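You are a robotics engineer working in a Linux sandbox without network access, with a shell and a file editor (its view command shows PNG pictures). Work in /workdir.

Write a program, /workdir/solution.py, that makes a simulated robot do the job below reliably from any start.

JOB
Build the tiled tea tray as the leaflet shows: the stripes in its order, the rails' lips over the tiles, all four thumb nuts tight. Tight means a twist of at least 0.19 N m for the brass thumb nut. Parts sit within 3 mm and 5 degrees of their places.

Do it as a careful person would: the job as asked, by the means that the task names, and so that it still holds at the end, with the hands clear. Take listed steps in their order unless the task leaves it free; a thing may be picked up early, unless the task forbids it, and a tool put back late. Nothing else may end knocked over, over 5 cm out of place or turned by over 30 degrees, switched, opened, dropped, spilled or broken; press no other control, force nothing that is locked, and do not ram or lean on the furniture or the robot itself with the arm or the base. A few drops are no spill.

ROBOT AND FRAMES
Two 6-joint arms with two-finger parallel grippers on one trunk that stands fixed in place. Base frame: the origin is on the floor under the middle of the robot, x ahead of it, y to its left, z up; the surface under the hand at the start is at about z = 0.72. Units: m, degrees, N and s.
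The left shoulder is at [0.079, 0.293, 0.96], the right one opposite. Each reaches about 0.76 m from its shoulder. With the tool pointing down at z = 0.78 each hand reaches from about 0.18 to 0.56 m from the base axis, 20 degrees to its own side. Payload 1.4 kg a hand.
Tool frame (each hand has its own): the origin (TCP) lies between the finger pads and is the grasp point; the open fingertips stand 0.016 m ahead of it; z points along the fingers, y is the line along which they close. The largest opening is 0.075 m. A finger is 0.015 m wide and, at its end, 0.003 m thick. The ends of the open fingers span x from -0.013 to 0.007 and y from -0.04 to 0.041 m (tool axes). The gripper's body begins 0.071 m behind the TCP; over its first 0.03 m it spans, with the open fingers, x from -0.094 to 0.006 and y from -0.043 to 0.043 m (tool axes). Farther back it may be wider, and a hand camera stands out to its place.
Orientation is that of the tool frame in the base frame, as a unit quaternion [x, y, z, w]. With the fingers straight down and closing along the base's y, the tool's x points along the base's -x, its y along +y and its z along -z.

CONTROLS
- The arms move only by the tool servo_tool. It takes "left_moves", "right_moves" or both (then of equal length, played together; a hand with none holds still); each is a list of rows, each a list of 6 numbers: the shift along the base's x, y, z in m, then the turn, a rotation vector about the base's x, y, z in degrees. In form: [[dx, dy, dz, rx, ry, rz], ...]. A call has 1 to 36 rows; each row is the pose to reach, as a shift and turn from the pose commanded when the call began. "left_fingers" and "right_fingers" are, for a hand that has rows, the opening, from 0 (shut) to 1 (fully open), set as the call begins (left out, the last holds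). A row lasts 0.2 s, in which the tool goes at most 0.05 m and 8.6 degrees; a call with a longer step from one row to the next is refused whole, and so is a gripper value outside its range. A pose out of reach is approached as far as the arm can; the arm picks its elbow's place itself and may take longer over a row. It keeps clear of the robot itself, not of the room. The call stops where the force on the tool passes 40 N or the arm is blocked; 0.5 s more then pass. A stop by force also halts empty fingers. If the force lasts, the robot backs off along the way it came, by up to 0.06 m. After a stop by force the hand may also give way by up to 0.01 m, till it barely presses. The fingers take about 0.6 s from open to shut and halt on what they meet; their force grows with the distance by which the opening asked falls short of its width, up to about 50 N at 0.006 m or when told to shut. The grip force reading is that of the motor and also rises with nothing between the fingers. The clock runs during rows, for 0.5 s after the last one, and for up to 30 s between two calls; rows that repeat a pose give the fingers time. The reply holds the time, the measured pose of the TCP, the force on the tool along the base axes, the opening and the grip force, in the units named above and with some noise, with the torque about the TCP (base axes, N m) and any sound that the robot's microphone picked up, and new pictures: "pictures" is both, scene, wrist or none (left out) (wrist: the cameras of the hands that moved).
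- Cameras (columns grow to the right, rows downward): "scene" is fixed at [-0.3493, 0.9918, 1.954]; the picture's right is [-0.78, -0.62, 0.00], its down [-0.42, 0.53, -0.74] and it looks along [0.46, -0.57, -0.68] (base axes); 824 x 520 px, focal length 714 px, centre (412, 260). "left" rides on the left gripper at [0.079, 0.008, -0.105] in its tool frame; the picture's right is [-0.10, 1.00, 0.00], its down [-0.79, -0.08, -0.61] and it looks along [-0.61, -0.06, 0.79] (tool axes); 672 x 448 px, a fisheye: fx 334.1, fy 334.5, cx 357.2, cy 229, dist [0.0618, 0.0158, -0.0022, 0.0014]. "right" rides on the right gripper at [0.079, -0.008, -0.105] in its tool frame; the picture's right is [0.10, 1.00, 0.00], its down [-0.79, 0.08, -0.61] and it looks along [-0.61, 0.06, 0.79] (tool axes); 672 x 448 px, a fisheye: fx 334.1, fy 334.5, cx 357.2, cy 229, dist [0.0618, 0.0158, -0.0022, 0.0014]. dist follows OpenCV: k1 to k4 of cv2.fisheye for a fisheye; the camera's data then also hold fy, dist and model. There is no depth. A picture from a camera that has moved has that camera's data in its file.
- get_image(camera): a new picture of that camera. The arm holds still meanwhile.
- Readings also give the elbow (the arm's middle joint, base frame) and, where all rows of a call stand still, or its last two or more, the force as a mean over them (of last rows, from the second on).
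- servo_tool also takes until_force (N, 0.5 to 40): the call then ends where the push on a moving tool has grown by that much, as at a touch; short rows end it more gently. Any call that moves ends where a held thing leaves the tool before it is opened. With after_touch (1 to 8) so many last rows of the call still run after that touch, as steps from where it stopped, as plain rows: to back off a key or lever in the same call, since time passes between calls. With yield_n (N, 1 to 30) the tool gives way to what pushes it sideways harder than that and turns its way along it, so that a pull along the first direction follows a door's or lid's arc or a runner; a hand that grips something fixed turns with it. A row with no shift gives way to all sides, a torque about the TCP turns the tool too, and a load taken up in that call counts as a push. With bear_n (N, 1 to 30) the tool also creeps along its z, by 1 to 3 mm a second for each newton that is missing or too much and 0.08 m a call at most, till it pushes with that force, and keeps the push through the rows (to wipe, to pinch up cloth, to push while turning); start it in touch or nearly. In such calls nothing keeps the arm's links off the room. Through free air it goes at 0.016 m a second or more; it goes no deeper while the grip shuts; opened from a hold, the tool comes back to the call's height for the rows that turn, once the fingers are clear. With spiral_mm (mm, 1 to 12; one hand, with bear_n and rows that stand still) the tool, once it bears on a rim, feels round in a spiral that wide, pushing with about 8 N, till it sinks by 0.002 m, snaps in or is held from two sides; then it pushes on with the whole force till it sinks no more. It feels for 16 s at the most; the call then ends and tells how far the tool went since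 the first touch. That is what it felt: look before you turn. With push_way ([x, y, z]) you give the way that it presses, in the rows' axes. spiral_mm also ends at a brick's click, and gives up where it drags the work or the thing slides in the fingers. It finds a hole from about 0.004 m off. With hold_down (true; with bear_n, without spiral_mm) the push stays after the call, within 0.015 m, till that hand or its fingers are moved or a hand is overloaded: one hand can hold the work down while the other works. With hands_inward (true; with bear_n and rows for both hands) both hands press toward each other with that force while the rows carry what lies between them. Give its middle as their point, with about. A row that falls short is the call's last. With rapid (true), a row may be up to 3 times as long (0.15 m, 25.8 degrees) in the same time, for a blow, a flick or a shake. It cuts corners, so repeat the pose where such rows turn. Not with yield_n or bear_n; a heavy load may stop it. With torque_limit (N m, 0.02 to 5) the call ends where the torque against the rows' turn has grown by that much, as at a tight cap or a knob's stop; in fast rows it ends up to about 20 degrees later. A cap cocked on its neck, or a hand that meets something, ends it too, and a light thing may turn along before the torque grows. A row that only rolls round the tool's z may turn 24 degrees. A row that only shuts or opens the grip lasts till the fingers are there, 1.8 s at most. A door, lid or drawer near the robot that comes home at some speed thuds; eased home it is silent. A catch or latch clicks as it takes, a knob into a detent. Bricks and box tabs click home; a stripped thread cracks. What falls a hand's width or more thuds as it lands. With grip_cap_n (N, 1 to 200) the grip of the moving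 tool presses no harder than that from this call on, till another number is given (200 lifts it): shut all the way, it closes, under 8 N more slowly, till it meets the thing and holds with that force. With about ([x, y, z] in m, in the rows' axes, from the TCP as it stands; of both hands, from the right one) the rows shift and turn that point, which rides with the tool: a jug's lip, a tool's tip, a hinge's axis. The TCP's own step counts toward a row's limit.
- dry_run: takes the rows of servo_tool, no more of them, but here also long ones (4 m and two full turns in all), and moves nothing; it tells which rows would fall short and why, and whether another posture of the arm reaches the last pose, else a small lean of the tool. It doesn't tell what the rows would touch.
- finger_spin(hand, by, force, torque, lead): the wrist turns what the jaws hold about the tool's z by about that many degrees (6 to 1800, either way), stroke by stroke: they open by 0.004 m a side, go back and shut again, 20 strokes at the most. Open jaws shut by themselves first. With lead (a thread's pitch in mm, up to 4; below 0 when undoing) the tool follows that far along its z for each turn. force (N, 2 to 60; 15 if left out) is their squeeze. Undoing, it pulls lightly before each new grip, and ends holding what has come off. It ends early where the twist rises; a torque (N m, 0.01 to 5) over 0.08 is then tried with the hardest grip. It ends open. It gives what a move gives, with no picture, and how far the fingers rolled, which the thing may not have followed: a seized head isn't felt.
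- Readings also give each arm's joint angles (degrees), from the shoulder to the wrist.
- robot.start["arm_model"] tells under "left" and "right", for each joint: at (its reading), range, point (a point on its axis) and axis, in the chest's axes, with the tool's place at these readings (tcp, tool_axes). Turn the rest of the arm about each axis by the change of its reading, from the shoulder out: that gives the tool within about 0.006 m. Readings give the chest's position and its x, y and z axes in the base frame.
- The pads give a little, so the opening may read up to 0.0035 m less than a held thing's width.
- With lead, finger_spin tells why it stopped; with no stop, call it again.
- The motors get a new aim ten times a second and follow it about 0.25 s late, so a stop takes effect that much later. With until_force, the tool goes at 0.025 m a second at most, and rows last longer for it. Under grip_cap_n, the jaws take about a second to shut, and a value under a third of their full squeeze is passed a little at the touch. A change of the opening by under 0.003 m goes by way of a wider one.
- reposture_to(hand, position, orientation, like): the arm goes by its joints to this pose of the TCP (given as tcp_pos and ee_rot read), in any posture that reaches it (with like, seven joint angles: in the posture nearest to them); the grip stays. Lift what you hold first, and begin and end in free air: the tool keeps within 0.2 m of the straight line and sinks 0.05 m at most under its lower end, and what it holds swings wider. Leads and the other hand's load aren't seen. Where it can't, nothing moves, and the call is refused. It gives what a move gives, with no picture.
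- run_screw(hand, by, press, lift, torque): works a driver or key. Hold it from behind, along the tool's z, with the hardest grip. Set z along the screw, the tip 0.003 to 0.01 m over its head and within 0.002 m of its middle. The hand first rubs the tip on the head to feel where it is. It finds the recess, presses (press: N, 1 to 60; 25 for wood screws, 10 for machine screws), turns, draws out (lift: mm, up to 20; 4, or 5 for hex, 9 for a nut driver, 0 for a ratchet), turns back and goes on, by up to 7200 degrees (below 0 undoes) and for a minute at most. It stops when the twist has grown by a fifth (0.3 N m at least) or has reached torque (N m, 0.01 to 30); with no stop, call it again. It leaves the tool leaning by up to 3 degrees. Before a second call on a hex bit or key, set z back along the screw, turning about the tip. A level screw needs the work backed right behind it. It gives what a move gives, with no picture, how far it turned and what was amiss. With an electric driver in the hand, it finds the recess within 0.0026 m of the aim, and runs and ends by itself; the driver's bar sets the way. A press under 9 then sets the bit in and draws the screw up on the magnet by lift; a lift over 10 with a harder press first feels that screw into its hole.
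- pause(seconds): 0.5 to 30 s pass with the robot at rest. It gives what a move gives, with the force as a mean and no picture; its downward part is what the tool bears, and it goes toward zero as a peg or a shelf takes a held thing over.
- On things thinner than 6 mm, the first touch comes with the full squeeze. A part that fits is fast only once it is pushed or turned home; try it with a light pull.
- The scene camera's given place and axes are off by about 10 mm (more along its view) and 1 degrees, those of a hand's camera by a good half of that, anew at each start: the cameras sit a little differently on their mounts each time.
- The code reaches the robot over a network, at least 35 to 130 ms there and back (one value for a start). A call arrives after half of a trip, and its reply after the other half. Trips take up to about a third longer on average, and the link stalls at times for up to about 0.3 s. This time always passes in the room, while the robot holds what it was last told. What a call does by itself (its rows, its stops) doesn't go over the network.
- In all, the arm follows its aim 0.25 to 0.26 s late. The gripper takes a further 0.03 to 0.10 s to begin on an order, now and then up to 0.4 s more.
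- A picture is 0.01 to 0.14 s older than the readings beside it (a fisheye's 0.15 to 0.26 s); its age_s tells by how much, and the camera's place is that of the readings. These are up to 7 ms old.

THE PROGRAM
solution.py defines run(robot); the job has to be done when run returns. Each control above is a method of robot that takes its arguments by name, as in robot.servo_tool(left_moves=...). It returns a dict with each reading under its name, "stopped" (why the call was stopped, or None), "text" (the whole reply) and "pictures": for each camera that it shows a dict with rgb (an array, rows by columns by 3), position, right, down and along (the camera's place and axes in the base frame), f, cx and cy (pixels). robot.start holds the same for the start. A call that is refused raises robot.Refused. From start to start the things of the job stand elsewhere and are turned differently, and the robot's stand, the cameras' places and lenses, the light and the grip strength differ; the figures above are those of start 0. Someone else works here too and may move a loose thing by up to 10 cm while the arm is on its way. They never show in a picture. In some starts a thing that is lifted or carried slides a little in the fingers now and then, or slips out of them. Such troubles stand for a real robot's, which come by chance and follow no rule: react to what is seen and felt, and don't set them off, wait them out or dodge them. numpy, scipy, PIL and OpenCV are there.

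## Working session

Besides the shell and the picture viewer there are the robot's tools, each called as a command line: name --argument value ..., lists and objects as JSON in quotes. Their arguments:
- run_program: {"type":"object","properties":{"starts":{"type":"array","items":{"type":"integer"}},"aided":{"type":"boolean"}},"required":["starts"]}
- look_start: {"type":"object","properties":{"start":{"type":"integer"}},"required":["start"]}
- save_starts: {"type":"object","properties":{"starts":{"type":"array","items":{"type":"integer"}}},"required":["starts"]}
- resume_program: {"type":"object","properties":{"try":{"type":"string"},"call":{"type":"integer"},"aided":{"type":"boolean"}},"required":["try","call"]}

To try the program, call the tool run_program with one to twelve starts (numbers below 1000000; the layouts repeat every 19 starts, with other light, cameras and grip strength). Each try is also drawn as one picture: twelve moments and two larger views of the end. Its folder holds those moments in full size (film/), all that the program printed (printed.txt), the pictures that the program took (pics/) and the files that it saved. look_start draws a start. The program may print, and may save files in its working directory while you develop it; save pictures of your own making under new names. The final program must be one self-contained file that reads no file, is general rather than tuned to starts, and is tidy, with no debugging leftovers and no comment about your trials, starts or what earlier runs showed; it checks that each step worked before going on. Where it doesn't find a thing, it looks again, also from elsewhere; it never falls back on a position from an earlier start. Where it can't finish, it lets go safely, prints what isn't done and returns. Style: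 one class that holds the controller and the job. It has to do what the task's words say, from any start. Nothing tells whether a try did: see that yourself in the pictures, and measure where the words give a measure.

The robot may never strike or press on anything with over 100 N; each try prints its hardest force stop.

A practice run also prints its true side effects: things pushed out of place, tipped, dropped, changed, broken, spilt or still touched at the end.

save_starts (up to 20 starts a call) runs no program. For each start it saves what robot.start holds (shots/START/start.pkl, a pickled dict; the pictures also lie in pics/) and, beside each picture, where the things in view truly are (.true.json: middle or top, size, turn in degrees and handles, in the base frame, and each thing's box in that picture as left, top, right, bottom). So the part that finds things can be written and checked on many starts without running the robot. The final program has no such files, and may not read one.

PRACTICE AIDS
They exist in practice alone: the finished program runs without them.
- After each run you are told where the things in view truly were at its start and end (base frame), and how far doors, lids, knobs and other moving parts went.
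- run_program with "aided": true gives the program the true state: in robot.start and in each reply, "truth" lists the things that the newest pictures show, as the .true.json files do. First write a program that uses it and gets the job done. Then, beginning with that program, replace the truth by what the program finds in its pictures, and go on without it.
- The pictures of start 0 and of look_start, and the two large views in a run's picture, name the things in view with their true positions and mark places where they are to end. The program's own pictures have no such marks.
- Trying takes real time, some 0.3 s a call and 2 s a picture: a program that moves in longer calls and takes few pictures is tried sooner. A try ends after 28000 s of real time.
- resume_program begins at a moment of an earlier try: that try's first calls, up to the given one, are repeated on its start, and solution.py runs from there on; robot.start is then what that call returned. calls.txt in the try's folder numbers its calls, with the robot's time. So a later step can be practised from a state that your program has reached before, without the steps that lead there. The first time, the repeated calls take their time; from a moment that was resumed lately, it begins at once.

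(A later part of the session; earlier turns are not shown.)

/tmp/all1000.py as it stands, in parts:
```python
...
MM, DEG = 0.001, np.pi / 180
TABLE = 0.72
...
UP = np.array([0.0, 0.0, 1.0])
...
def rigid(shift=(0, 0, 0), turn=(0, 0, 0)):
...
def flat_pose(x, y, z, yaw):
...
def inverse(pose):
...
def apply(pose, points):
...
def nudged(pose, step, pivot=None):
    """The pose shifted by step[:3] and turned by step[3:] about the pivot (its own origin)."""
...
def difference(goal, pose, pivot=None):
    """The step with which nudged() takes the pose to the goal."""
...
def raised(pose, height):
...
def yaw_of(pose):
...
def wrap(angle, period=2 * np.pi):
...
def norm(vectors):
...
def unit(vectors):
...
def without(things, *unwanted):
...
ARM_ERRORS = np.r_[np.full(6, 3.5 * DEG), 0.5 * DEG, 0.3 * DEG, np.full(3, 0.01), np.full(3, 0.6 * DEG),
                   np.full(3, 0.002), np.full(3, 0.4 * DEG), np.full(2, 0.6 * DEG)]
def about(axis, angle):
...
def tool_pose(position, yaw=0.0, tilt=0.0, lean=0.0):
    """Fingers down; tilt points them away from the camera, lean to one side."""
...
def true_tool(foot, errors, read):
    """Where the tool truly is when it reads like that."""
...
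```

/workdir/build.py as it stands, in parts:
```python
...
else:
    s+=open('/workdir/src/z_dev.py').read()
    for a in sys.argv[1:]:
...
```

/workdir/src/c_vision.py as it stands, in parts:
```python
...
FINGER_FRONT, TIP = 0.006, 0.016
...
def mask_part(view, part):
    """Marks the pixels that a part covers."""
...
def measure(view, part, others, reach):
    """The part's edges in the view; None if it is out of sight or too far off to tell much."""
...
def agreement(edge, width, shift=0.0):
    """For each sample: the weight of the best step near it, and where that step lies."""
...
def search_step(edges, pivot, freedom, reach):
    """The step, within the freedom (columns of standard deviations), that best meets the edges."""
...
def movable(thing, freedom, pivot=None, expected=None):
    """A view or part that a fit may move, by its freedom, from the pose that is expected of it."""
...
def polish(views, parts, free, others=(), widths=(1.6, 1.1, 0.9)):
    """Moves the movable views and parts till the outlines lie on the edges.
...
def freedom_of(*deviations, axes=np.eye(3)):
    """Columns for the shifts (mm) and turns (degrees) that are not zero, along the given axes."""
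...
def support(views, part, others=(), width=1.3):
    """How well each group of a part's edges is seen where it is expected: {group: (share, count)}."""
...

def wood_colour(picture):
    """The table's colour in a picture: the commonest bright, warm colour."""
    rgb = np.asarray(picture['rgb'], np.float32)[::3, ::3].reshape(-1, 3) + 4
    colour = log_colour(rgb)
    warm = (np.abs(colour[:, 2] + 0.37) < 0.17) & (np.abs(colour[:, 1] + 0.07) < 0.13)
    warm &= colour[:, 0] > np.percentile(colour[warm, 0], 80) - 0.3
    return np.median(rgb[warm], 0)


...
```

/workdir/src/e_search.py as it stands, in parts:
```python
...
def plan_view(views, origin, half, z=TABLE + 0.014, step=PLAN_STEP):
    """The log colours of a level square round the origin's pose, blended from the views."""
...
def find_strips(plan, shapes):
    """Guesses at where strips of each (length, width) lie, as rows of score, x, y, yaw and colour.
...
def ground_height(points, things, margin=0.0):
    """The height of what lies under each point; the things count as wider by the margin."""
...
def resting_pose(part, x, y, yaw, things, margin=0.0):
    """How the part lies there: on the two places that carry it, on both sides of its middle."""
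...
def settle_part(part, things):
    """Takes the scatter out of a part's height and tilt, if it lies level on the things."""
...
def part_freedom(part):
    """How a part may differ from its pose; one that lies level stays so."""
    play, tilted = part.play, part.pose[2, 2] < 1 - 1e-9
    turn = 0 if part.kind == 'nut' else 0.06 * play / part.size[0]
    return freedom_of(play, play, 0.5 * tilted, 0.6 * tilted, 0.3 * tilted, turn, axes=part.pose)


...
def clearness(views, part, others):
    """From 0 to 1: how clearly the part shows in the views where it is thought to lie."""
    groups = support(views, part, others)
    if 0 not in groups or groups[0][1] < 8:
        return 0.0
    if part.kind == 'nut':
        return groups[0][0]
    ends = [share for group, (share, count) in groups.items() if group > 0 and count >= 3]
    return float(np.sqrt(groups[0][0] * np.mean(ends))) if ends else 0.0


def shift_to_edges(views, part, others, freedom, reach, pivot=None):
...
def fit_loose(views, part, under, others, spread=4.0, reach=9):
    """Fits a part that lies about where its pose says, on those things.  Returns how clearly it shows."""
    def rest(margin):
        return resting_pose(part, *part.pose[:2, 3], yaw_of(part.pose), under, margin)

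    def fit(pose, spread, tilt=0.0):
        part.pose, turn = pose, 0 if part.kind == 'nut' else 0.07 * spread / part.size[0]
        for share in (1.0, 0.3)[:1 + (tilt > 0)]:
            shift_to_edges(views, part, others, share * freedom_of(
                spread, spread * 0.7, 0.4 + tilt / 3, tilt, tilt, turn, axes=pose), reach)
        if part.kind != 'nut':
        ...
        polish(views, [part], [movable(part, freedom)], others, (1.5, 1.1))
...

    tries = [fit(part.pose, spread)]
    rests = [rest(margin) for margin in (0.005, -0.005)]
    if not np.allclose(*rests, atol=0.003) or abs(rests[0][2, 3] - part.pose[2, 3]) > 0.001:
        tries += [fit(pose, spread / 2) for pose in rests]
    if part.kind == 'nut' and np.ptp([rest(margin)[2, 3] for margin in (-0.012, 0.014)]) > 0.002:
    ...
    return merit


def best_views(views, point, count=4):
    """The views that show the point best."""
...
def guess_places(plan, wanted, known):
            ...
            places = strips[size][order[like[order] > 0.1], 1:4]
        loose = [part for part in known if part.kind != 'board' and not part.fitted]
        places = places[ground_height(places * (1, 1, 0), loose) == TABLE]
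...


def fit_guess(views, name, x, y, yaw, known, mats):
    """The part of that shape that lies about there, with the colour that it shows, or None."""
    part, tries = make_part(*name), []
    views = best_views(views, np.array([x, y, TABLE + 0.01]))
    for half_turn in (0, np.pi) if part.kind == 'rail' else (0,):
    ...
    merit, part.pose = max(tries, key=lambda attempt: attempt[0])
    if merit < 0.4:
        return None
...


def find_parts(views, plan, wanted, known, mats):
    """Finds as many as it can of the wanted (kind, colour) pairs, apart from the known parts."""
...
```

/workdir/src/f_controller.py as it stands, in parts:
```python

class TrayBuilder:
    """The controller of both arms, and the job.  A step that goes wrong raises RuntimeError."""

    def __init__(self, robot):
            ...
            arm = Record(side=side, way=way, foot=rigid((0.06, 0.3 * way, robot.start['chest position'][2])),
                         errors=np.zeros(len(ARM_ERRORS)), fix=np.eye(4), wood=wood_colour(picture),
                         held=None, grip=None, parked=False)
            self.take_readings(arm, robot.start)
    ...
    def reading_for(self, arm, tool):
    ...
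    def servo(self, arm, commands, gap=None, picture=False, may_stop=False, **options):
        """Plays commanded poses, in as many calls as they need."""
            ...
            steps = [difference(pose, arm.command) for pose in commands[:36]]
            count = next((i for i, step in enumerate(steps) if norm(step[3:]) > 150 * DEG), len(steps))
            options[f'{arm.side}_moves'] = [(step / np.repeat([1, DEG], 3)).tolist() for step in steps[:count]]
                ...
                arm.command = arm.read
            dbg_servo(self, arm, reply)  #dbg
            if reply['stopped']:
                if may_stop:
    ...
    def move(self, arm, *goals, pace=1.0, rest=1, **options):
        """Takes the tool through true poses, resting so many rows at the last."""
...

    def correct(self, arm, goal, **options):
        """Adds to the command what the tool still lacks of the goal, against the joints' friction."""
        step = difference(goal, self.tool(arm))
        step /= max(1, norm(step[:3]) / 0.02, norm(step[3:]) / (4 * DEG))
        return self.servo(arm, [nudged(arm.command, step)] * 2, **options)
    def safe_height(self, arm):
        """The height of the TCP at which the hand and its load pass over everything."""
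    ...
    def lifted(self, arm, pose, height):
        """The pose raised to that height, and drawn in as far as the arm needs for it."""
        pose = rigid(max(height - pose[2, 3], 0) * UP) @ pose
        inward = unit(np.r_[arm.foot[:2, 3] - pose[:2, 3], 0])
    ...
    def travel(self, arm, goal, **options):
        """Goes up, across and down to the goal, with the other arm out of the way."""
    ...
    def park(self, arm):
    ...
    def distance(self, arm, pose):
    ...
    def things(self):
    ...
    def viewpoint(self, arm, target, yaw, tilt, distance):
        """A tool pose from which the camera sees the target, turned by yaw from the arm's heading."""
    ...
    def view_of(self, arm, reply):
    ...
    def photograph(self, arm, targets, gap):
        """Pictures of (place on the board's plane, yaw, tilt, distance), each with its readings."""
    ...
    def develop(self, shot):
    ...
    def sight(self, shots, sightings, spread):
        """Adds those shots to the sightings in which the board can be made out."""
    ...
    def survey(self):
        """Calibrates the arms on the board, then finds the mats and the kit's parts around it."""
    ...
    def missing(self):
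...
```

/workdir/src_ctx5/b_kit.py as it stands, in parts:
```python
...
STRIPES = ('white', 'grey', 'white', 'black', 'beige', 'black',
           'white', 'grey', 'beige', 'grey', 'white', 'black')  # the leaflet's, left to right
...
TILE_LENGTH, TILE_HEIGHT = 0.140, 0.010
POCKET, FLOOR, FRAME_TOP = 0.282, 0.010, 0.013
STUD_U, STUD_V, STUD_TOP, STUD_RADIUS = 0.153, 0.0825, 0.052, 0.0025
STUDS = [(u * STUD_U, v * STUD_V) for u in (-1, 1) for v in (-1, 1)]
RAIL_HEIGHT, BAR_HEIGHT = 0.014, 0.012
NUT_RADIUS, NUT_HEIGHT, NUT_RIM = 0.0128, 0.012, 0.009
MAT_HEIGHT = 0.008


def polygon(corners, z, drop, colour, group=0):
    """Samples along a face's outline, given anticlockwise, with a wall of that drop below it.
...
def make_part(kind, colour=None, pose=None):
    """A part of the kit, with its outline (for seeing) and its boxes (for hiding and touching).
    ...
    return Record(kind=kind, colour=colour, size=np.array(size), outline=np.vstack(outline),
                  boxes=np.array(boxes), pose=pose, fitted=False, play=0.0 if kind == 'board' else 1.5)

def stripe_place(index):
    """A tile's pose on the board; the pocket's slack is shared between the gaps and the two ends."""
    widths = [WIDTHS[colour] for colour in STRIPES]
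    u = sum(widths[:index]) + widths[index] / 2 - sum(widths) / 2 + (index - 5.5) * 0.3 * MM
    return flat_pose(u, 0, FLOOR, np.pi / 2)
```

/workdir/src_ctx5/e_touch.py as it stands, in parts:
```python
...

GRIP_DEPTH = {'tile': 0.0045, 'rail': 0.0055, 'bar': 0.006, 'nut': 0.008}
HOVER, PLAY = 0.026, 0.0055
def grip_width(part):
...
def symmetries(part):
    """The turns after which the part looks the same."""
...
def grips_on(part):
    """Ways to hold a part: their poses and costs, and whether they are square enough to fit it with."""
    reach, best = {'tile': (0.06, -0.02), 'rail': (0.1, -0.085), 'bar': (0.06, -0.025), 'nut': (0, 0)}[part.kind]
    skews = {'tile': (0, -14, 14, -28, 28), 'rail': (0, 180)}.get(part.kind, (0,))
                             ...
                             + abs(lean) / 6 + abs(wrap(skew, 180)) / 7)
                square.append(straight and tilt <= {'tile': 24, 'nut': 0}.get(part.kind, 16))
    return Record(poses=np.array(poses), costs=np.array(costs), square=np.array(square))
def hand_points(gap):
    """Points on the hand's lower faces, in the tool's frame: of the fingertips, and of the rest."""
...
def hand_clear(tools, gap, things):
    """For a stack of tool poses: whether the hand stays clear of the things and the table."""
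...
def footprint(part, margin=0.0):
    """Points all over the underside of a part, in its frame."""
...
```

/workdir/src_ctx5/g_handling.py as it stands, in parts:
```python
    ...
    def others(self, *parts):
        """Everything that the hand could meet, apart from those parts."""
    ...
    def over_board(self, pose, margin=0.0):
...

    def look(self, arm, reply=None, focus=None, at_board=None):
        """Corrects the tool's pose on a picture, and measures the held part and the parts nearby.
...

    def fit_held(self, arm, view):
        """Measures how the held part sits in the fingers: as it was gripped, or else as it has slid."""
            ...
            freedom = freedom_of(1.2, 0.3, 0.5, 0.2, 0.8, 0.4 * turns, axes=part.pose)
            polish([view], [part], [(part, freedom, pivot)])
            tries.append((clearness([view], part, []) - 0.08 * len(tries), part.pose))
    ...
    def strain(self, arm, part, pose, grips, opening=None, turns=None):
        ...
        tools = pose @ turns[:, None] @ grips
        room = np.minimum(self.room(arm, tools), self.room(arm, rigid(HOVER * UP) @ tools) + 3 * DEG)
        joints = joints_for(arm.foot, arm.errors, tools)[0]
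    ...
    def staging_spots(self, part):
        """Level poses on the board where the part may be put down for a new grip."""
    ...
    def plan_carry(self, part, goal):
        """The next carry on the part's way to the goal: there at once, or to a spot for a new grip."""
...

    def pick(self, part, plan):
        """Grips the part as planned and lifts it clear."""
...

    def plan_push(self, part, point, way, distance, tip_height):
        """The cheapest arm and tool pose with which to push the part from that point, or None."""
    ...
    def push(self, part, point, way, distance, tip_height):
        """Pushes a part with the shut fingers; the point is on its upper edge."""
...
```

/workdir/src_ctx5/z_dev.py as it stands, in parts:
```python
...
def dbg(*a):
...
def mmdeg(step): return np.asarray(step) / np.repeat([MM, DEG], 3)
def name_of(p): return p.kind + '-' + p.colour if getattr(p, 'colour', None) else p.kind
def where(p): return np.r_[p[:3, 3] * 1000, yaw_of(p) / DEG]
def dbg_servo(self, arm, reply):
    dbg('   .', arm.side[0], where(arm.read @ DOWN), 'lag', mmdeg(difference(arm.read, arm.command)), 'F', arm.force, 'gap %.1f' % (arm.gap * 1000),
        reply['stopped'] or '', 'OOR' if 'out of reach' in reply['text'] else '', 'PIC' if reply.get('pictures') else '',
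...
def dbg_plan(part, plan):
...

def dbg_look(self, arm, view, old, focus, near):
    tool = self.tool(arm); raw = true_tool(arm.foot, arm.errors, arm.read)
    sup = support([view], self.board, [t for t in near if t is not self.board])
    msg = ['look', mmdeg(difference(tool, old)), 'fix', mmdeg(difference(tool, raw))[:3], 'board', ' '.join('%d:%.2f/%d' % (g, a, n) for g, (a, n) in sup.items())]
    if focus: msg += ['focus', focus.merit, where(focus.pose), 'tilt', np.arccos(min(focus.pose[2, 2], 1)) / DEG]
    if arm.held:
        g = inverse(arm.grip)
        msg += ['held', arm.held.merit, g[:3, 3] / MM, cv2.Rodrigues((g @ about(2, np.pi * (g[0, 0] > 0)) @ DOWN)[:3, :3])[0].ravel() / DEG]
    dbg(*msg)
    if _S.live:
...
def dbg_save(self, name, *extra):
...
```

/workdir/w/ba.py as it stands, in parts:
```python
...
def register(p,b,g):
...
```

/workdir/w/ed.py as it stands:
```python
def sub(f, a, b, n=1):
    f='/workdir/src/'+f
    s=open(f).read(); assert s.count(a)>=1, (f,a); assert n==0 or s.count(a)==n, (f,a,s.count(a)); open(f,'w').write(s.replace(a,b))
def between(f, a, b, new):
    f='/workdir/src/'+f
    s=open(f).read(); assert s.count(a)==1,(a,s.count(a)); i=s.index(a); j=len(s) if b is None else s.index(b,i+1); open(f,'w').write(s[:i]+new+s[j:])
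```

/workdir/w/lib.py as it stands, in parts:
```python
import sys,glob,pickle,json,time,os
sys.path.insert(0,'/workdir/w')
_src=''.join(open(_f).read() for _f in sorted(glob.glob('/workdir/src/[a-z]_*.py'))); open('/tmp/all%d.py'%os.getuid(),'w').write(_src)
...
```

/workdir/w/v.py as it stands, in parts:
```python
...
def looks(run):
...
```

```bash
cd /workdir && python - <<'E'
import sys; sys.path.insert(0,'/workdir/w')
from ed import *
# ---- kit
sub('b_kit.py',"MAT_HEIGHT = 0.008\n","""MAT_HEIGHT = 0.008
HOLES = {'rail': (-STUD_U, STUD_U), 'bar': (-STUD_V, STUD_V), 'nut': (0.0,)}
CATCH = {'rail': 0.0018, 'bar': 0.0023, 'nut': 0.0013}  # how far off a hole still finds a stud's pointed tip
""")
sub('b_kit.py',"(index - 5.5) * 0.3 * MM","(index - 5.5) * 0.35 * MM")
sub('b_kit.py',"boxes=np.array(boxes), pose=pose, fitted=False,","boxes=np.array(boxes), pose=pose, place=None, merit=0.0,\n                 ")
# ---- vision
sub('c_vision.py','''def wood_colour(picture):''','''def register(view, anchors, others, freedom, pivot, reach):
    """Moves the view, within its freedom, till the anchors' outlines lie on its edges.
    Returns how well they then do, from 0 to 1, or None if too little of them is in sight."""
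    def edges(reach):
        return list(filter(None, (measure(view, thing, without(others, thing), reach) for thing in anchors)))

    found, camera = edges(reach), movable(view, freedom, pivot)
    if sum(len(edge.points) for edge in found) < 20:
        return None
    view.pose = nudged(view.pose, -search_step(found, pivot, freedom, reach), pivot)
    polish([view], anchors, [camera], without(others, *anchors), (2.0, 1.2))
    weights = np.concatenate([[0.0]] + [agreement(edge, 1.3)[0][edge.groups >= 0] for edge in edges(3)])
    return weights.mean()


def wood_colour(picture):''')
# ---- search
sub('e_search.py','''    play, tilted = part.play, part.pose[2, 2] < 1 - 1e-9
    turn = 0 if part.kind == 'nut' else 0.06 * play / part.size[0]
    return freedom_of(play, play, 0.5 * tilted, 0.6 * tilted, 0.3 * tilted, turn, axes=part.pose)
''','''    if part.kind == 'nut' and part.place is not None:
        return freedom_of(0.3, 0.3, 1.5, 0, 0, 0)
    play, tilted = part.play, part.pose[2, 2] < 1 - 1e-9
    turn = 0 if part.kind == 'nut' else 0.06 * play / part.size[0]
    return freedom_of(play, play, 0.5 * tilted, 0.6 * tilted, 0.3 * tilted, turn, axes=part.pose)
''')
sub('e_search.py',"return float(np.sqrt(groups[0][0] * np.mean(ends))) if ends else 0.0","return float(np.sqrt(groups[0][0] * np.mean(ends or [0.3])))")
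sub('e_search.py','''    tries = [fit(part.pose, spread)]
''','''    tries = [fit(part.pose, spread)]
    if part.kind == 'rail' and part.place is None:
        tries.append(fit(part.pose @ flat_pose(0, 0.005, 0, np.pi), spread / 2))
''')
between('e_search.py',"    part, tries = make_part(*name), []\n","    if merit < 0.4:",'''    part, views = make_part(*name), best_views(views, np.array([x, y, TABLE + 0.01]))
    part.pose = resting_pose(part, x, y, yaw, mats + known) @ rigid((0, -0.0025 * (part.kind == 'rail'), 0))
    merit = fit_loose(views, part, mats + known, known)
''')
sub('e_search.py',"and not part.fitted]","and part.place is None]")
# ---- touch
sub('e_touch.py',"GRIP_DEPTH = {'tile': 0.0045,","GRIP_DEPTH = {'tile': 0.0042,")
sub('e_touch.py',"'rail': (0.1, -0.085)","'rail': (0.125, -0.105)")
sub('e_touch.py',"square.append(straight and tilt <= {'tile': 24, 'nut': 0}.get(part.kind, 16))","square.append(straight and tilt <= 24)")
open('/workdir/src/e_touch.py','a').write('''

def nut_grip(yaw, tilt):
    """A grip on a nut that stands on its stud."""
    pose = tool_pose((0, 0, 0), yaw, tilt)
    pose[:3, 3] = (NUT_HEIGHT - GRIP_DEPTH['nut'] + 0.003 * np.sin(tilt)) * UP - TIP * pose[:3, 2]
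    return pose


def longest_run(flags):
    """The slice of the longest stretch of true flags."""
    ends = np.flatnonzero(np.diff(np.r_[0, flags, 0])).reshape(-1, 2)
    return slice(*max(ends, key=np.ptp, default=(0, 0)))


def chances(part, offsets, blur):
    """How likely each of the part's holes goes over its stud, at offsets of (along, across, turn)."""
    across = offsets[..., 1:2] + offsets[..., 2:] * HOLES[part.kind]
    return 1 / (1 + np.exp(np.minimum((np.hypot(offsets[..., :1], across) - CATCH[part.kind]) / blur, 30)))


def possible_errors(grip):
    """Samples of how a held part may truly lie off from where pictures put it: along, across, turn."""
    random = np.random.default_rng(0)
    errors = random.normal(size=(1500, 3)) * (0.7 * MM, 0.55 * MM, 0.25 * DEG) * random.choice((1, 1, 1, 2), (1500, 1))
    errors[:, 1] -= errors[:, 2] * grip[0, 3]
    errors[0] = 0
    return errors
''')
# ---- controller
sub('f_controller.py',"errors=np.zeros(len(ARM_ERRORS)), fix=np.eye(4), wood=wood_colour(picture),\n                         held=None, grip=None, parked=False)",
    "errors=np.zeros(len(ARM_ERRORS)), fix=np.eye(4), sure_fix=np.eye(4),\n                         wood=wood_colour(picture), held=None, grip=None, parked=False)")
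sub('f_controller.py',"> 150 * DEG","> 172 * DEG")
sub('f_controller.py','''            dbg_servo(self, arm, reply)  #dbg
''','''            if arm.held:
                arm.held.pose = self.tool(arm) @ arm.grip
            dbg_servo(self, arm, reply)  #dbg
''')
sub('f_controller.py','''    def correct(self, arm, goal, **options):
        """Adds to the command what the tool still lacks of the goal, against the joints' friction."""
        step = difference(goal, self.tool(arm))
''','''    def correct(self, arm, goal, **options):
        """Adds to the command most of what the tool still lacks of the goal, against the joints' friction."""
        step = 0.8 * difference(goal, self.tool(arm))
''')
sub('f_controller.py',"pose = rigid(max(height - pose[2, 3], 0) * UP) @ pose","pose = raised(pose, max(height - pose[2, 3], 0))")
# ---- handling
between('g_handling.py','    def look(self','    def fit_held','''    def look(self, arm, reply=None, focus=None, at_board=None, firm=False):
        """Corrects the tool's pose on a picture, and measures the held part and the parts nearby.
        The focus is a part that may lie a few millimetres off; its merit is noted.  A firm look
        keeps close to the last one that wasn't, as it must where the hand's load hides much."""
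        reply = reply or self.move(arm, rest=2, picture=True)
        old = self.tool(arm)  #dbg
        arm.fix = arm.sure_fix if firm else np.eye(4)
        view, tool = self.view_of(arm, reply), self.tool(arm)
        if arm.held:
            self.fit_held(arm, view)
            mask_part(view, arm.held)
        if at_board is None:
            at_board = firm or self.over_board(focus.pose if focus else tool, 0.01)
        pivot = np.r_[tool[:2, 3], TABLE + 0.02]
        around = [thing for thing in without(self.things(), arm.held)
                  if norm(thing.pose[:3, 3] - pivot) < 0.2 + thing.size[0] / 2 + (thing is self.board)]
        near = [thing for thing in around if self.over_board(thing.pose) == at_board]
        anchors = [thing for thing in near if thing.play < 0.5 or not at_board]
        freedom = freedom_of(1, 1, 0.4, 0.12, 0.12, 0.15) if firm else freedom_of(2, 2, 1.2, 0.3, 0.3, 0.4)
        camera = movable(view, freedom, pivot)
        share = register(view, anchors, around, freedom, pivot, 8 if firm else 12)
        if at_board and not firm and share is not None:
            self.follow_board(view, camera[3], share, anchors, around, pivot)
        if focus:
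            focus.merit = fit_loose([view], focus, self.others(focus), without(around, focus), 2.0, 12)
            settle_part(focus, self.others(focus))
        unsure = [part for part in near if part.play > 0]
        free = [movable(part, part_freedom(part)) for part in unsure]
        polish([view], near, [camera, *free], without(around, *near), (2.0, 1.3, 1.0))
        for part, _, _, before in free:
            if part is not focus and (part.play < 0.5 or clearness([view], part, without(around, part)) < 0.5):
                part.pose = before
        arm.fix = view.pose @ inverse(true_tool(arm.foot, arm.errors, arm.read) @ arm.mount)
        arm.sure_fix = arm.sure_fix if firm else arm.fix
        if arm.held:
            arm.held.pose = self.tool(arm) @ arm.grip
        dbg_look(self, arm, view, old, focus, around, share, firm)  #dbg
        return view

    def follow_board(self, view, expected, share, anchors, around, pivot):
        """A view that is farther from its expected pose than the arm errs means that the board has slid."""
        if share < 0.45:
            wide = Record(**dict(vars(view), pose=expected))
            better = register(wide, anchors, around, freedom_of(6, 6, 1.2, 0.3, 0.3, 2), pivot, 30) or 0.0
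            dbg('wide register', share, better)  #dbg
            if better > max(share + 0.12, 0.45):
                view.pose, share = wide.pose, better
        if share < 0.3:
            self.lost = self.board
            raise RuntimeError('the board is not where it was')
        step = difference(expected, view.pose, pivot) * (1, 1, 0, 0, 0, 1)
        if share > 0.5 and (norm(step[:2]) > 0.004 or abs(step[5]) > DEG):
            dbg('board slid', mmdeg(step))  #dbg
            slide = nudged(np.eye(4), 0.8 * step, pivot)
            view.pose = slide @ view.pose
            self.shift_board(slide)

    def shift_board(self, motion):
        """Notes that the board has moved, with all that lies on it."""
        for thing in [thing for thing in self.things() if self.over_board(thing.pose)]:
            thing.pose = motion @ thing.pose

''')
sub('g_handling.py',"polish([view], [part], [(part, freedom, pivot)])","polish([view], [part], [movable(part, freedom, pivot)])")
sub('g_handling.py',"self.room(arm, rigid(HOVER * UP) @ tools)","self.room(arm, raised(tools, HOVER))")
between('g_handling.py','    def pick(self','    def plan_push','''    def hover(self, part, plan):
        """Brings the open hand over the part and measures it.  Tells whether the plan still holds."""
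        before, goal = part.pose, raised(part.pose @ plan.turn @ plan.grip, HOVER)
        self.look(plan.arm, self.travel(plan.arm, goal, gap=grip_width(part) + 2 * PLAY, rest=3, picture=True), part)
        if part.merit < 0.35:
            self.lost = part
            raise RuntimeError(f'the {part.kind} is not where it was')
        step = difference(part.pose, before)
        return norm(step[:3]) < 0.007 and norm(step[3:]) < 8 * DEG

    def pick(self, part, plan):
        """Grips the part below the hand as planned, and lifts it clear."""
        arm, width, grasp = plan.arm, grip_width(part), part.pose @ plan.turn @ plan.grip
        self.move(arm, raised(grasp, 0.012), grasp, pace=0.4, rest=2)
        for _ in range(3):
            step = difference(grasp, self.tool(arm))
            if norm(step[:2]) < 0.0015 and abs(step[2]) < 0.0006:
                break
            self.correct(arm, grasp)
        self.move(arm, gap=0, rest=3)
        dbg('gripped', name_of(part), 'gap', arm.gap / MM, 'of', width / MM)  #dbg
        if not width - 0.004 < arm.gap < width + 0.012:
            self.lost = part
            raise RuntimeError(f'the fingers missed the {part.kind}')
        planned = inverse(plan.turn @ plan.grip)
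        arm.first_grip = nudged(planned, difference(inverse(self.tool(arm)) @ part.pose, planned) * (1, 0, 1, 0, 1, 0))
        arm.held, arm.grip, part.place, part.play = part, arm.first_grip, None, 1.5
        self.move(arm, raised(self.tool(arm), 0.015), pace=0.25)

    def offer(self, arm, place, height=0.0):
        """The tool's pose that holds the part so high over a place on the board."""
        return raised(self.board.pose @ place @ inverse(arm.grip), height)

    def miss(self, part, place, height=0.0):
        """How far a part is from so high over its place: shifts and turns along its own axes."""
        return difference(inverse(raised(self.board.pose @ place, height)) @ part.pose, np.eye(4))

    def bring(self, arm, place, height):
        """Carries the held part to so high over the place, and looks."""
        self.look(arm, self.travel(arm, self.offer(arm, place, height), rest=3, picture=True), at_board=True)
        if arm.held.merit < 0.25:
            raise RuntimeError(f'the {arm.held.kind} sits askew in the fingers')

    def hold_at(self, arm, place, height, pace=0.3):
        """Takes the held part a short way, to so high over the place, and looks."""
        self.look(arm, self.move(arm, self.offer(arm, place, height), pace=pace, rest=3, picture=True), firm=True)

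    def line_up(self, arm, place, height, tolerance):
        """Brings the held part from nearly to just so high over the place."""
        lever = arm.held.size[0] / 2 * (arm.held.kind != 'nut')
        for index in range(6):
            off = np.abs(self.miss(arm.held, place, height))
            dbg('line_up', mmdeg(self.miss(arm.held, place, height)))  #dbg
            if max(off[0], off[1] + 0.7 * lever * off[5], (off[2] + 0.5 * lever * off[4]) / 2) < tolerance * (1 + index / 7):
                return
            self.look(arm, self.correct(arm, self.offer(arm, place, height), picture=True), firm=True)

    def release(self, arm, place, play=PLAY, rise=HOVER):
        """Lets go over the place, lifts the hand and measures where the part has come to lie."""
        part, arm.held = arm.held, None
        self.move(arm, gap=grip_width(part) + 2 * play, rest=2)
        part.pose = flat_pose(*part.pose[:2, 3], TABLE + place[2, 3], yaw_of(part.pose))
        reply = self.move(arm, raised(self.tool(arm), rise), pace=0.5, rest=3, picture=True)
        self.look(arm, reply, part, at_board=True)

    def stage(self, arm, place):
        """Lays the held part down on the board."""
        self.look(arm, self.travel(arm, self.offer(arm, place, 0.018), rest=3, picture=True), at_board=True)
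        self.move(arm, self.offer(arm, place, 0.0005), pace=0.2, rest=2)
        self.release(arm, place)

    def fetch(self, part, place, height=0.0):
        """Gets the part into a hand that can hold it so high over its place on the board.
        Returns that arm and the place, turned as the part will lie."""
        for _ in range(8):
            plan = self.plan_carry(part, raised(self.board.pose @ place, height))
            if plan is None:
                self.rake(part, place)
                continue
            dbg_plan(part, plan)  #dbg
            if self.hover(part, plan):
                turn = plan.last @ inverse(plan.turn)
                self.pick(part, plan)
                if plan.spot is None:
                    return plan.arm, place @ turn
                self.stage(plan.arm, inverse(self.board.pose) @ plan.spot @ turn)
        raise RuntimeError(f'no grip on the {part.kind} serves')

    # ------------------------------------------------------------ pushing

    def rake(self, part, place):
        raise RuntimeError(f'the {part.kind} is out of reach')

''')
open('/workdir/src/h_job.py','w').write('''
    # ------------------------------------------------------------ finding lost things

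    def nearest_arm(self, pose):
        return min(self.workers, key=lambda arm: self.distance(arm, pose))

    def views_of(self, place, distance, yaws=(-30, 30), at_board=None):
        """Looks at a place from different sides."""
        arm, views = self.nearest_arm(rigid(place)), []
        for yaw in yaws:
            goal = self.viewpoint(arm, place, yaw * DEG, 12 * DEG, distance)
            if goal is not None:
                reply = self.travel(arm, goal, gap=0, rest=3, picture=True)
                views.append(self.look(arm, reply, at_board=at_board))
        return views

    def search(self, name, near=None):
        """Looks for a missing part: where it was last, then all over the table."""
        way = -1 if name[0] == 'tile' else 1
        places = [] if near is None else [np.r_[near[:2], TABLE]]
        places += list(apply(self.board.pose, [(side * u, v, 0) for side in (way, -way) for u, v in (
            (0.33, -0.08), (0.1, 0.2), (0.3, 0.2), (0.44, 0.04), (0.28, 0.06), (0.08, -0.07))]))
        for place in places:
            views = self.views_of(place, 0.24, at_board=self.over_board(rigid(place), 0.03))
            if views:
                plan = plan_view(views, rigid(place), (0.24, 0.24))
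                self.parts += find_parts(views, plan, self.missing(), self.things(), self.mats)
            dbg('scan', place * 1000, 'missing', self.missing())  #dbg
            dbg_save(self, 'scan', views, place)  #dbg
            if name not in self.missing():
                return
        raise RuntimeError(f'a {name[0]} is not to be found')

    def find_board_again(self):
        """Finds the board, with all that lies on it, after it has been moved."""
        arm = self.nearest_arm(self.board.pose)
        views = [self.develop(shot) for shot in self.photograph(arm, [((0, 0), yaw, 10, 0.33) for yaw in (-35, 35)], None)]
        load = [thing for thing in self.things() if thing is not arm.held and self.over_board(thing.pose)]
        motion = find_moved(views, self.board, load)
        dbg('board again', motion is not None and mmdeg(difference(motion @ self.board.pose, self.board.pose)))  #dbg
        if motion is None:
            raise RuntimeError('the board is not to be found')
        self.shift_board(motion)

    def put_aside(self, arm):
        """Lays the held part on the board, where the arm gets at most easily."""
        part = arm.held
        spots = [spot @ turn for spot in self.staging_spots(part) for turn in symmetries(part)]
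        tools = np.array(spots).reshape(-1, 4, 4) @ inverse(arm.grip)
        room = self.room(arm, tools)
        best = np.argsort(-room)[:min(60, (room > 0).sum())]
        best = best[hand_clear(tools[best], grip_width(part) + 2 * PLAY, self.others())]
        if not len(best):
            raise RuntimeError(f'there is no room to put the {part.kind} down')
        self.stage(arm, inverse(self.board.pose) @ spots[best[0]])

    def withdraw(self, arm):
        """Lifts the hand clear, with its load if it still has one."""
        if arm.held and arm.gap < grip_width(arm.held) - 0.006:
            self.lost, arm.held = arm.held, None
        if not arm.parked:
            self.move(arm, gap=0 if arm.held else arm.gap + 0.008, rest=3, grip_cap_n=200, may_stop=True)
            self.move(arm, self.lifted(arm, self.tool(arm), self.safe_height(arm)), pace=0.3)

    def recover(self):
        """After a mishap: lifts and empties the hands, and finds again what fell or was not in its place."""
        for arm in self.workers:
            self.withdraw(arm)
        lost, self.lost = self.lost, None
        if lost is self.board:
            self.find_board_again()
        for arm in self.workers:
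            if arm.held:
                self.put_aside(arm)
        if lost and lost is not self.board:
            self.parts = without(self.parts, lost)
            self.search((lost.kind, lost.colour), lost.pose[:3, 3])

    # ------------------------------------------------------------ the tiles

    def fitted(self, kind):
        return [part for part in self.parts if part.kind == kind and part.place is not None]

    def part_at(self, kind, place):
        """The part that has been fitted at the place, or None."""
        return next((part for part in self.fitted(kind) if norm((part.place - place)[:3, 3]) < MM), None)

    def choose(self, kind, colour=None):
        """The loose part of that kind that lies highest, or else nearest to an arm."""
        while True:
            parts = [part for part in self.parts if (part.kind, part.colour) == (kind, colour) and part.place is None]
            if parts:
                return min(parts, key=lambda part: self.distance(self.nearest_arm(part.pose), part.pose)
                           - (part.pose[2, 3] > TABLE + FLOOR - MM))
            self.search((kind, colour))

    def inspect(self, parts, spots):
        """Measures parts from two sides of each spot on the board, their heights and tilts too."""
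        views = sum((self.views_of(apply(self.board.pose, spot), 0.2, (-35, 35), True) for spot in spots), [])
        near = [thing for thing in self.things() if self.over_board(thing.pose)]
        for part in parts:
            part.merit = fit_seated(views, part, without(near, part))
        free = [movable(view, freedom_of(1, 1, 1, 0.3, 0.3, 0.3), self.board.pose[:3, 3]) for view in views]
        free += [movable(part, seated_freedom(part)) for part in parts]
        polish(views, near, free, widths=(2, 1.3, 1))
        for part in parts:
            part.merit = clearness(views, part, without(near, part))
            dbg('INSPECT', name_of(part), part.merit, mmdeg(self.miss(part, part.place)))  #dbg
        dbg_save(self, 'inspect', views)  #dbg

    def lay_tile(self, index):
        """Lets the tile down beside its neighbour with its far end in the pocket, slides it to its
        place and drops the near end, since no finger fits between two tiles."""
        tile = self.part_at('tile', stripe_place(index))
        if tile is None:
            tile = self.choose('tile', STRIPES[index])
            arm, place = self.fetch(tile, stripe_place(index), GRIP_DEPTH['tile'] + 0.002)
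            far = -np.sign(arm.grip[0, 0])
            crowding = [apply(inverse(self.board.pose) @ other.pose, footprint(other))[:, 0].max()
                        - (place[0, 3] - tile.size[1] / 2) for other in self.fitted('tile')]
            aside = rigid((0.002 + max([0.0] + crowding), 0, 0)) @ place @ rigid((-0.0025 * far, 0, 0))
            self.bring(arm, aside, 0.02)
            tips = apply(inverse(arm.grip), hand_points(arm.gap)[0])
            x, _, z = tips[tips[:, 2].argmin()]
            slope = (TILE_HEIGHT - z + 0.0005) / (TILE_LENGTH / 2 - far * x)
            dip = nudged(np.eye(4), np.array([0.0005 * far, 0, 0.0012, 0, far * slope, 0]), np.array([far * TILE_LENGTH / 2, 0, 0]))
            self.look(arm, self.move(arm, self.offer(arm, aside @ dip), pace=0.3, rest=3, picture=True), at_board=True)
            self.line_up(arm, place @ dip, 0.0, 0.7 * MM)
            tile.place = place
            self.release(arm, place, 0.003)
            dbg('TILE', index, 'depth', (TILE_HEIGHT - z) / MM, 'merit', tile.merit, mmdeg(self.miss(tile, place)))  #dbg
            tile.play = 0.8
            if tile.merit > 0.62 and np.abs(self.miss(tile, place)[:2]).max() < 0.0016 and tile.pose[2, 2] > 1 - 1e-9:
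                return
        self.seat_tiles([tile], [tile.place[:3, 3]])

    def seat_tiles(self, tiles, spots):
        """Sees that the tiles lie flat in the pocket, and pushes down those that ride on an edge."""
        for _ in range(4):
            self.inspect(tiles, spots)
            for tile in tiles:
                if tile.merit < 0.4 or np.abs(self.miss(tile, tile.place)[:2]).max() > 0.012:
                    self.lost = tile
                    raise RuntimeError('a tile is not in its place')
            riding = [tile for tile in tiles if highest_side(tile)[2] > TABLE + FLOOR + 0.0018]
            for tile in without(tiles, *riding):
                tile.pose = flat_pose(*tile.pose[:2, 3], TABLE + FLOOR, yaw_of(tile.pose))
            if not riding:
                return
            for tile in riding:
                foot = highest_side(tile)
                way = unit((tile.pose[:3, 3] - foot) * (1, 1, 0))
                below = ground_height(foot - np.outer((0.002, 0.005, 0.008), way), self.others(tile)).max()
                self.push(tile, foot + TILE_HEIGHT * tile.pose[:3, 2], way, 0.003, below + 0.0025)
                tile.pose = rigid(0.0015 * way) @ flat_pose(*tile.pose[:2, 3], TABLE + FLOOR, yaw_of(tile.pose))
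        raise RuntimeError('a tile does not lie flat')

    def check_tiles(self):
        tiles = self.fitted('tile')
        self.seat_tiles(tiles, [(-0.07, 0, FLOOR), (0.07, 0, FLOOR)])
        for tile in tiles:
            tile.play = 0.15

    # ------------------------------------------------------------ the rails, bars and nuts

    def hole_heights(self, part, place):
        """How high the part's holes are over their seats."""
        holes = np.outer(HOLES[part.kind], (1, 0, 0))
        return (apply(part.pose, holes) - apply(self.board.pose @ place, holes))[:, 2]

    def find_studs(self, arm, place, top, depth):
        """Lets the held part down where its holes most likely meet the studs, till all go over them.
        Each miss tells more of where they are.  The studs' tips are top over the seat."""
        part, errors = arm.held, possible_errors(inverse(arm.grip))
        odds = np.ones(len(errors))
        for _ in range(10):
            options = errors[:300]
            along, across, turn = -options[(chances(part, errors - options[:, None], 0.5 * MM).prod(-1) @ odds).argmax()]
            aim = place @ flat_pose(along, across, 0, turn)
            self.hold_at(arm, aim, top + 0.004)
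            self.line_up(arm, aim, top + 0.004, 0.7 * MM)
            self.hold_at(arm, aim, top - depth, 0.07)
            over = self.hole_heights(part, place) < top - 0.4 * depth
            dbg('PECK', part.kind, 'aim', np.r_[along / MM, across / MM, turn / DEG], 'at', mmdeg(self.miss(part, place, top)),  #dbg
                'ends', (self.hole_heights(part, place) - top) / MM, over)  #dbg
            if over.all():
                return aim
            likely = chances(part, errors + self.miss(part, place)[[0, 1, 5]], 0.4 * MM)
            odds *= (0.1 + np.where(over, likely, 1 - likely)).prod(-1)
        raise RuntimeError(f'the {part.kind} does not go over its studs')

    def thread(self, kind, place):
        """Lowers a rail or a bar over its two studs."""
        part = self.part_at(kind, place)
        if part is None:
            part = self.choose(kind)
            arm, place = self.fetch(part, place)
            top = STUD_TOP - place[2, 3]
            self.bring(arm, rigid(-0.025 * unit(place[:3, 3] * (1, 1, 0))) @ place, top + 0.012)
            aim = self.find_studs(arm, place, top, 0.009)
            for height in (top / 2 - 0.002, 0.004):
                self.hold_at(arm, aim, height, 0.1)
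                dbg('THREAD down', mmdeg(self.miss(part, place, height)))  #dbg
                if self.hole_heights(part, place).max() > height + 0.006:
                    raise RuntimeError(f'the {kind} sticks on its studs')
            part.place = place
            self.release(arm, place, rise=0.04)
            dbg('THREAD end', part.merit, mmdeg(self.miss(part, place)))  #dbg
        self.inspect([part], apply(part.place, np.outer(HOLES[kind], (0.85, 0, 0))))
        off = self.miss(part, part.place)
        if part.merit < 0.35 or norm(off[:2]) > 0.003 or self.hole_heights(part, part.place).max() > 0.003:
            self.lost = part if part.merit < 0.35 else None
            part.place = None
            raise RuntimeError(f'the {kind} is not seated')
        part.pose, part.play = flat_pose(*part.pose[:2, 3], TABLE + place[2, 3], yaw_of(part.pose)), 0.3

    def set_nut(self, place):
        """Puts a nut on its stud.  A touch beside the hole first tells just how high the stud's tip is."""
        nut, top = self.choose('nut'), STUD_TOP - place[2, 3]
        arm, place = self.fetch(nut, place, top)
        self.bring(arm, place, top + 0.018)
        beside = place @ rigid(0.0052 * unit(arm.grip[1, :3] * (1, 1, 0)))
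        self.hold_at(arm, beside, top + 0.004)
        self.hold_at(arm, beside, top - 0.0045, 0.07)
        felt = self.hole_heights(nut, place)[0]
        dbg('NUT reference', (felt - top) / MM, mmdeg(self.miss(nut, beside, top)))  #dbg
        self.move(arm, self.offer(arm, beside, top + 0.004), pace=0.2)
        self.find_studs(arm, place, np.clip(felt, top - 0.0025, top + 0.0025), 0.008)
        arm.held, nut.place, nut.play = None, place, 0.6
        nut.pose = raised(self.board.pose @ place, self.hole_heights(nut, place)[0] + top - felt)
        self.move(arm, gap=grip_width(nut) + 2 * PLAY, rest=2)

    def plan_stroke(self, nut):
        """The arm, and its grips in the order of the turn, for the longest stroke round the nut."""
        plans = []
        for arm, tilt in itertools.product(self.workers, (15, 8, 22, 0, 30)):
            outward = nut.pose[:2, 3] - arm.foot[:2, 3]
            yaws = np.arctan2(outward[1], outward[0]) - yaw_of(nut.pose) + np.linspace(80, -80, 17) * DEG
            grips = np.array([nut_grip(yaw, tilt * DEG) for yaw in yaws])
            tools = self.board.pose @ nut.place @ grips
            good = self.room(arm, tools) > 5 * DEG
            good[good] = hand_clear(tools[good], grip_width(nut) + 0.009, self.others(nut))
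            plans.append(Record(arm=arm, grips=grips[longest_run(good)], tilt=tilt))
        plan = max(plans, key=lambda plan: len(plan.grips) - abs(plan.tilt - 14) / 8 + 2 * (not plan.arm.parked))
        if len(plan.grips) < 3:
            raise RuntimeError('the nut is out of reach')
        dbg('STROKE', plan.arm.side, plan.tilt, len(plan.grips))  #dbg
        return plan.arm, plan.grips

    def swing(self, arm, nut, grips, gap, **options):
        """Sets the fingers, then takes the hand quickly through the grips round the nut."""
        commands = [self.reading_for(arm, nut.pose @ grip) for grip in grips]
        return self.servo(arm, [arm.command] * 2 + commands + commands[-1:], gap, rapid=True, **options)

    def gauge_nut(self, arm, nut, reply):
        """How high the nut on its stud still is over its seat."""
        view = self.look(arm, reply, at_board=True)
        height = self.hole_heights(nut, nut.place)[0]
        nut.merit = clearness([view], nut, [])
        dbg('NUT', nut.merit, mmdeg(self.miss(nut, nut.place))[:3])  #dbg
        nut.pose = raised(self.board.pose @ nut.place, max(height, 0))
        return height

    def run_down(self, arm, nut, grips):
        """Spins the nut with a light grip till it stops on its seat."""
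        wide, heights, reached = grip_width(nut) + 0.008, [], len(grips) - 1
        for _ in range(MOST_STROKES):
            reply = self.swing(arm, nut, grips[reached % 2:reached:2][::-1].tolist() + [grips[0]], wide, picture=True)
            heights.append(self.gauge_nut(arm, nut, reply))
            pressed = raised(grips[::2], -0.0015 * (len(heights) < 4))
            stopped = self.swing(arm, nut, [pressed[0], *pressed], 0.018, grip_cap_n=12, torque_limit=0.1, may_stop=True)['stopped']
            reached = norm(difference_to(self.tool(arm), nut.pose @ grips)).argmin()
            if heights[-1] < 0.0015 and (stopped or len(heights) > 6 and np.mean(heights[-6:]) < 0.0005):
                return reached
        raise RuntimeError('a nut does not run down its stud')

    def twist_tight(self, arm, nut, grips, torque):
        """Turns the seated nut slowly with a firm grip, till it takes the torque."""
        wide, start = grip_width(nut) + 0.008, grips[max(len(grips) // 2 - 2, 0)]
        span = min(40, 10 * (len(grips) - 1))
        for _ in range(12):
            self.move(arm, gap=wide, rest=2)
            self.gauge_nut(arm, nut, self.move(arm, nut.pose @ start, rest=3, picture=True))
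            self.move(arm, nut.pose @ start, rest=2)
            self.move(arm, gap=0, grip_cap_n=30, rest=3)
            commands = [self.reading_for(arm, nut.pose @ about(2, -angle * DEG) @ start) for angle in np.arange(1, span, 1.2)]
            reply = self.servo(arm, commands, torque_limit=torque, may_stop=True)
            dbg('TWIST', torque, reply['stopped'])  #dbg
            if reply['stopped']:
                self.move(arm, gap=wide, grip_cap_n=200, rest=3)
                return
        raise RuntimeError('a nut does not get tight')

    def screw(self, place):
        """Sets a nut on its stud and turns it tight."""
        if self.part_at('nut', place) is None:
            self.set_nut(place)
        nut = self.part_at('nut', place)
        arm, grips = self.plan_stroke(nut)
        middle = grips[len(grips) // 2]
        reply = self.travel(arm, raised(nut.pose @ middle, 0.016), gap=grip_width(nut) + 2 * PLAY, rest=3, picture=True)
        self.gauge_nut(arm, nut, reply)
        if nut.merit < 0.3:
            self.lost = nut
            raise RuntimeError('a nut has left its stud')
        self.move(arm, nut.pose @ middle, pace=0.3)
        self.run_down(arm, nut, grips)
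        self.twist_tight(arm, nut, grips, 0.24)
        dbg_nut(self, arm, nut, grips)  #dbg
        self.gauge_nut(arm, nut, self.move(arm, raised(self.tool(arm), HOVER), pace=0.4, rest=3, picture=True))
        nut.play = 0.3

    # ------------------------------------------------------------ the job

    def steps(self):
        """The leaflet's steps: what each one is, and the method and arguments that do it."""
        steps = [(f'tile {index + 1}', self.lay_tile, index) for index in range(len(STRIPES))]
        steps += [('the check of the tiles', self.check_tiles)]
        steps += [(f'the {name} rail', self.thread, 'rail', flat_pose(0, v * STUD_V, FRAME_TOP, np.pi * (v > 0)))
                  for name, v in (('front', -1), ('back', 1))]
        steps += [(f'the {name} bar', self.thread, 'bar', flat_pose(u * STUD_U, 0, FRAME_TOP + RAIL_HEIGHT, np.pi / 2))
                  for name, u in (('left', -1), ('right', 1))]
        seats = [flat_pose(u, v, FRAME_TOP + RAIL_HEIGHT + BAR_HEIGHT, 0) for u, v in STUDS]
        return steps + [(f'nut {index + 1}', self.screw, seat) for index, seat in enumerate(seats)]

    def persist(self, step, *arguments):
        """Does a step, and again after each mishap, up to a limit."""
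        for attempt in range(ATTEMPTS):
            try:
                if attempt:
                    self.recover()
                return step(*arguments)
            except (RuntimeError, self.robot.Refused) as error:
                dbg('TROUBLE', error)  #dbg
                trouble = error
        raise RuntimeError(trouble)

    def build(self):
        self.survey()
        self.carry_on(range(21))

    def carry_on(self, indices):
        for index in indices:
            name, *step = self.steps()[index]
            dbg('STEP', index, name)  #dbg
            dbg_save(self, 'step%d' % index)  #dbg
            self.persist(*step)
        for arm in self.workers:
            self.park(arm)
''')
between('h_job.py','    def swing(self','    def gauge_nut','''    def swing(self, arm, nut, goal, gap, **options):
        """Sets the fingers, then takes the hand quickly round the nut to that grip."""
        turn = wrap(yaw_of(nut.pose @ goal) - yaw_of(self.tool(arm)))
        count = int(abs(turn) / (20 * DEG)) + 1
        commands = [self.reading_for(arm, nut.pose @ about(2, turn * (index / count - 1)) @ goal) for index in range(count + 1)]
        return self.servo(arm, [arm.command] * 2 + commands + commands[-1:], gap, rapid=True, **options)

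''')
between('h_job.py','    def run_down(self','    def twist_tight','''    def run_down(self, arm, nut, grips):
        """Spins the nut with a light grip till it stops on its seat."""
        heights = []
        for _ in range(MOST_STROKES):
            reply = self.swing(arm, nut, grips[0], grip_width(nut) + 0.008, picture=True)
            heights.append(self.gauge_nut(arm, nut, reply))
            goal = raised(grips[-1], -0.0015 * (len(heights) < 4))
            reply = self.swing(arm, nut, goal, 0.018, grip_cap_n=12, torque_limit=0.1, may_stop=True)
            if heights[-1] < 0.0015 and (reply['stopped'] or len(heights) > 6 and np.mean(heights[-6:]) < 0.0005):
                return
        raise RuntimeError('a nut does not run down its stud')

''')
sub('f_controller.py','''

class TrayBuilder:''' if False else '''class TrayBuilder:''','''ATTEMPTS, MOST_STROKES = 5, 45


class TrayBuilder:''')
open('/workdir/src/e_search.py','a').write('''

def find_moved(views, board, load):
    """The motion of a board that has been moved with its load, or None."""
    shape, origin, best = tuple(board.size[:2]), board.pose, (0.45, None)
    guesses = find_strips(plan_view(views, origin, (0.3, 0.24), TABLE + FRAME_TOP), [shape])[shape]
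    for _, x, y, yaw in guesses[np.argsort(-guesses[:, 0])[:12], :4]:
        motion = flat_pose(x, y, TABLE, yaw_of(origin) + wrap(yaw - yaw_of(origin), np.pi)) @ inverse(origin)
        view = Record(**dict(vars(views[0]), pose=inverse(motion) @ views[0].pose))
        share = register(view, load, load, freedom_of(6, 6, 1, 0.2, 0.2, 2), origin[:3, 3], 14) or 0.0
        if share > best[0]:
            moved = views[0].pose @ inverse(view.pose) @ origin
            best = share, flat_pose(*moved[:2, 3], TABLE, yaw_of(moved)) @ inverse(origin)
    return best[1]


def seated_freedom(part):
    return freedom_of(1.5, 1, 1, 1 if part.kind == 'tile' else 0.3, 0.14 / part.size[0], 0.5, axes=part.pose)


def fit_seated(views, part, others):
    """Fits a part that should lie flat but may ride on something with a side or an end.
    Returns how clearly it shows."""
    start, tries = part.pose, []
    lifts = [(0, 0, 0)] + [(0, way, 0.004) for way in (-1, 1)] + [(1, way, 0.009) for way in (-1, 1) if part.kind == 'tile']
    for axis, way, lift in lifts:
        low = -way * part.size[axis] / 2 * np.eye(3)[axis]
        turn = np.cross(-unit(low), UP) * np.arcsin(lift / part.size[axis])
        part.pose = start @ nudged(np.eye(4), np.r_[0, 0, 0, turn], low)
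        shift_to_edges(views, part, others, seated_freedom(part) * (1.5 if lift else 0.7), 9)
        polish(views, [part], [movable(part, seated_freedom(part))], others, (1.5, 1.1))
        tries.append((clearness(views, part, others) - 0.03 * (lift > 0), part.pose))
        if tries[0][0] > 0.7:
            break
    merit, part.pose = max(tries, key=lambda attempt: attempt[0])
    return merit


def highest_side(part):
    """The middle of that lower edge of the part which lies highest."""
    middles = apply(part.pose, np.array([(1, 0, 0), (-1, 0, 0), (0, 1, 0), (0, -1, 0)]) * part.size / 2)
    return middles[middles[:, 2].argmax()]
''')
sub('z_dev.py',"def dbg_look(self, arm, view, old, focus, near):","def dbg_nut(self, arm, nut, grips): pass\n\n\ndef dbg_look(self, arm, view, old, focus, near, share, firm):")
between('z_dev.py',"    sup = support([view], self.board","    if focus: msg","""    msg = ['firm' if firm else 'look', mmdeg(difference(tool, old)), 'fix', mmdeg(difference(tool, raw)), 'share', share]
""")
sub('z_dev.py',"""'F', arm.force, 'gap""","""'F', arm.force, 'Mz %.2f' % reply[arm.side + '_moment'][2], 'G %.0f' % reply[arm.side + '_finger_force'], 'gap""")
E
sed -n '/def plan_push/,$p' src/g_handling.py | head -5; python build.py
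```

```text
    def plan_push(self, part, point, way, distance, tip_height):
        """The cheapest arm and tool pose with which to push the part from that point, or None."""
        poses, costs = push_poses(part, point, way, tip_height)
        path = [rigid(way * along + UP * up) for along, up in ((-PLAY, 0), (distance, 0), (distance / 2, 0), (-PLAY, 0.016))]
        plans = []
2174 lines
```

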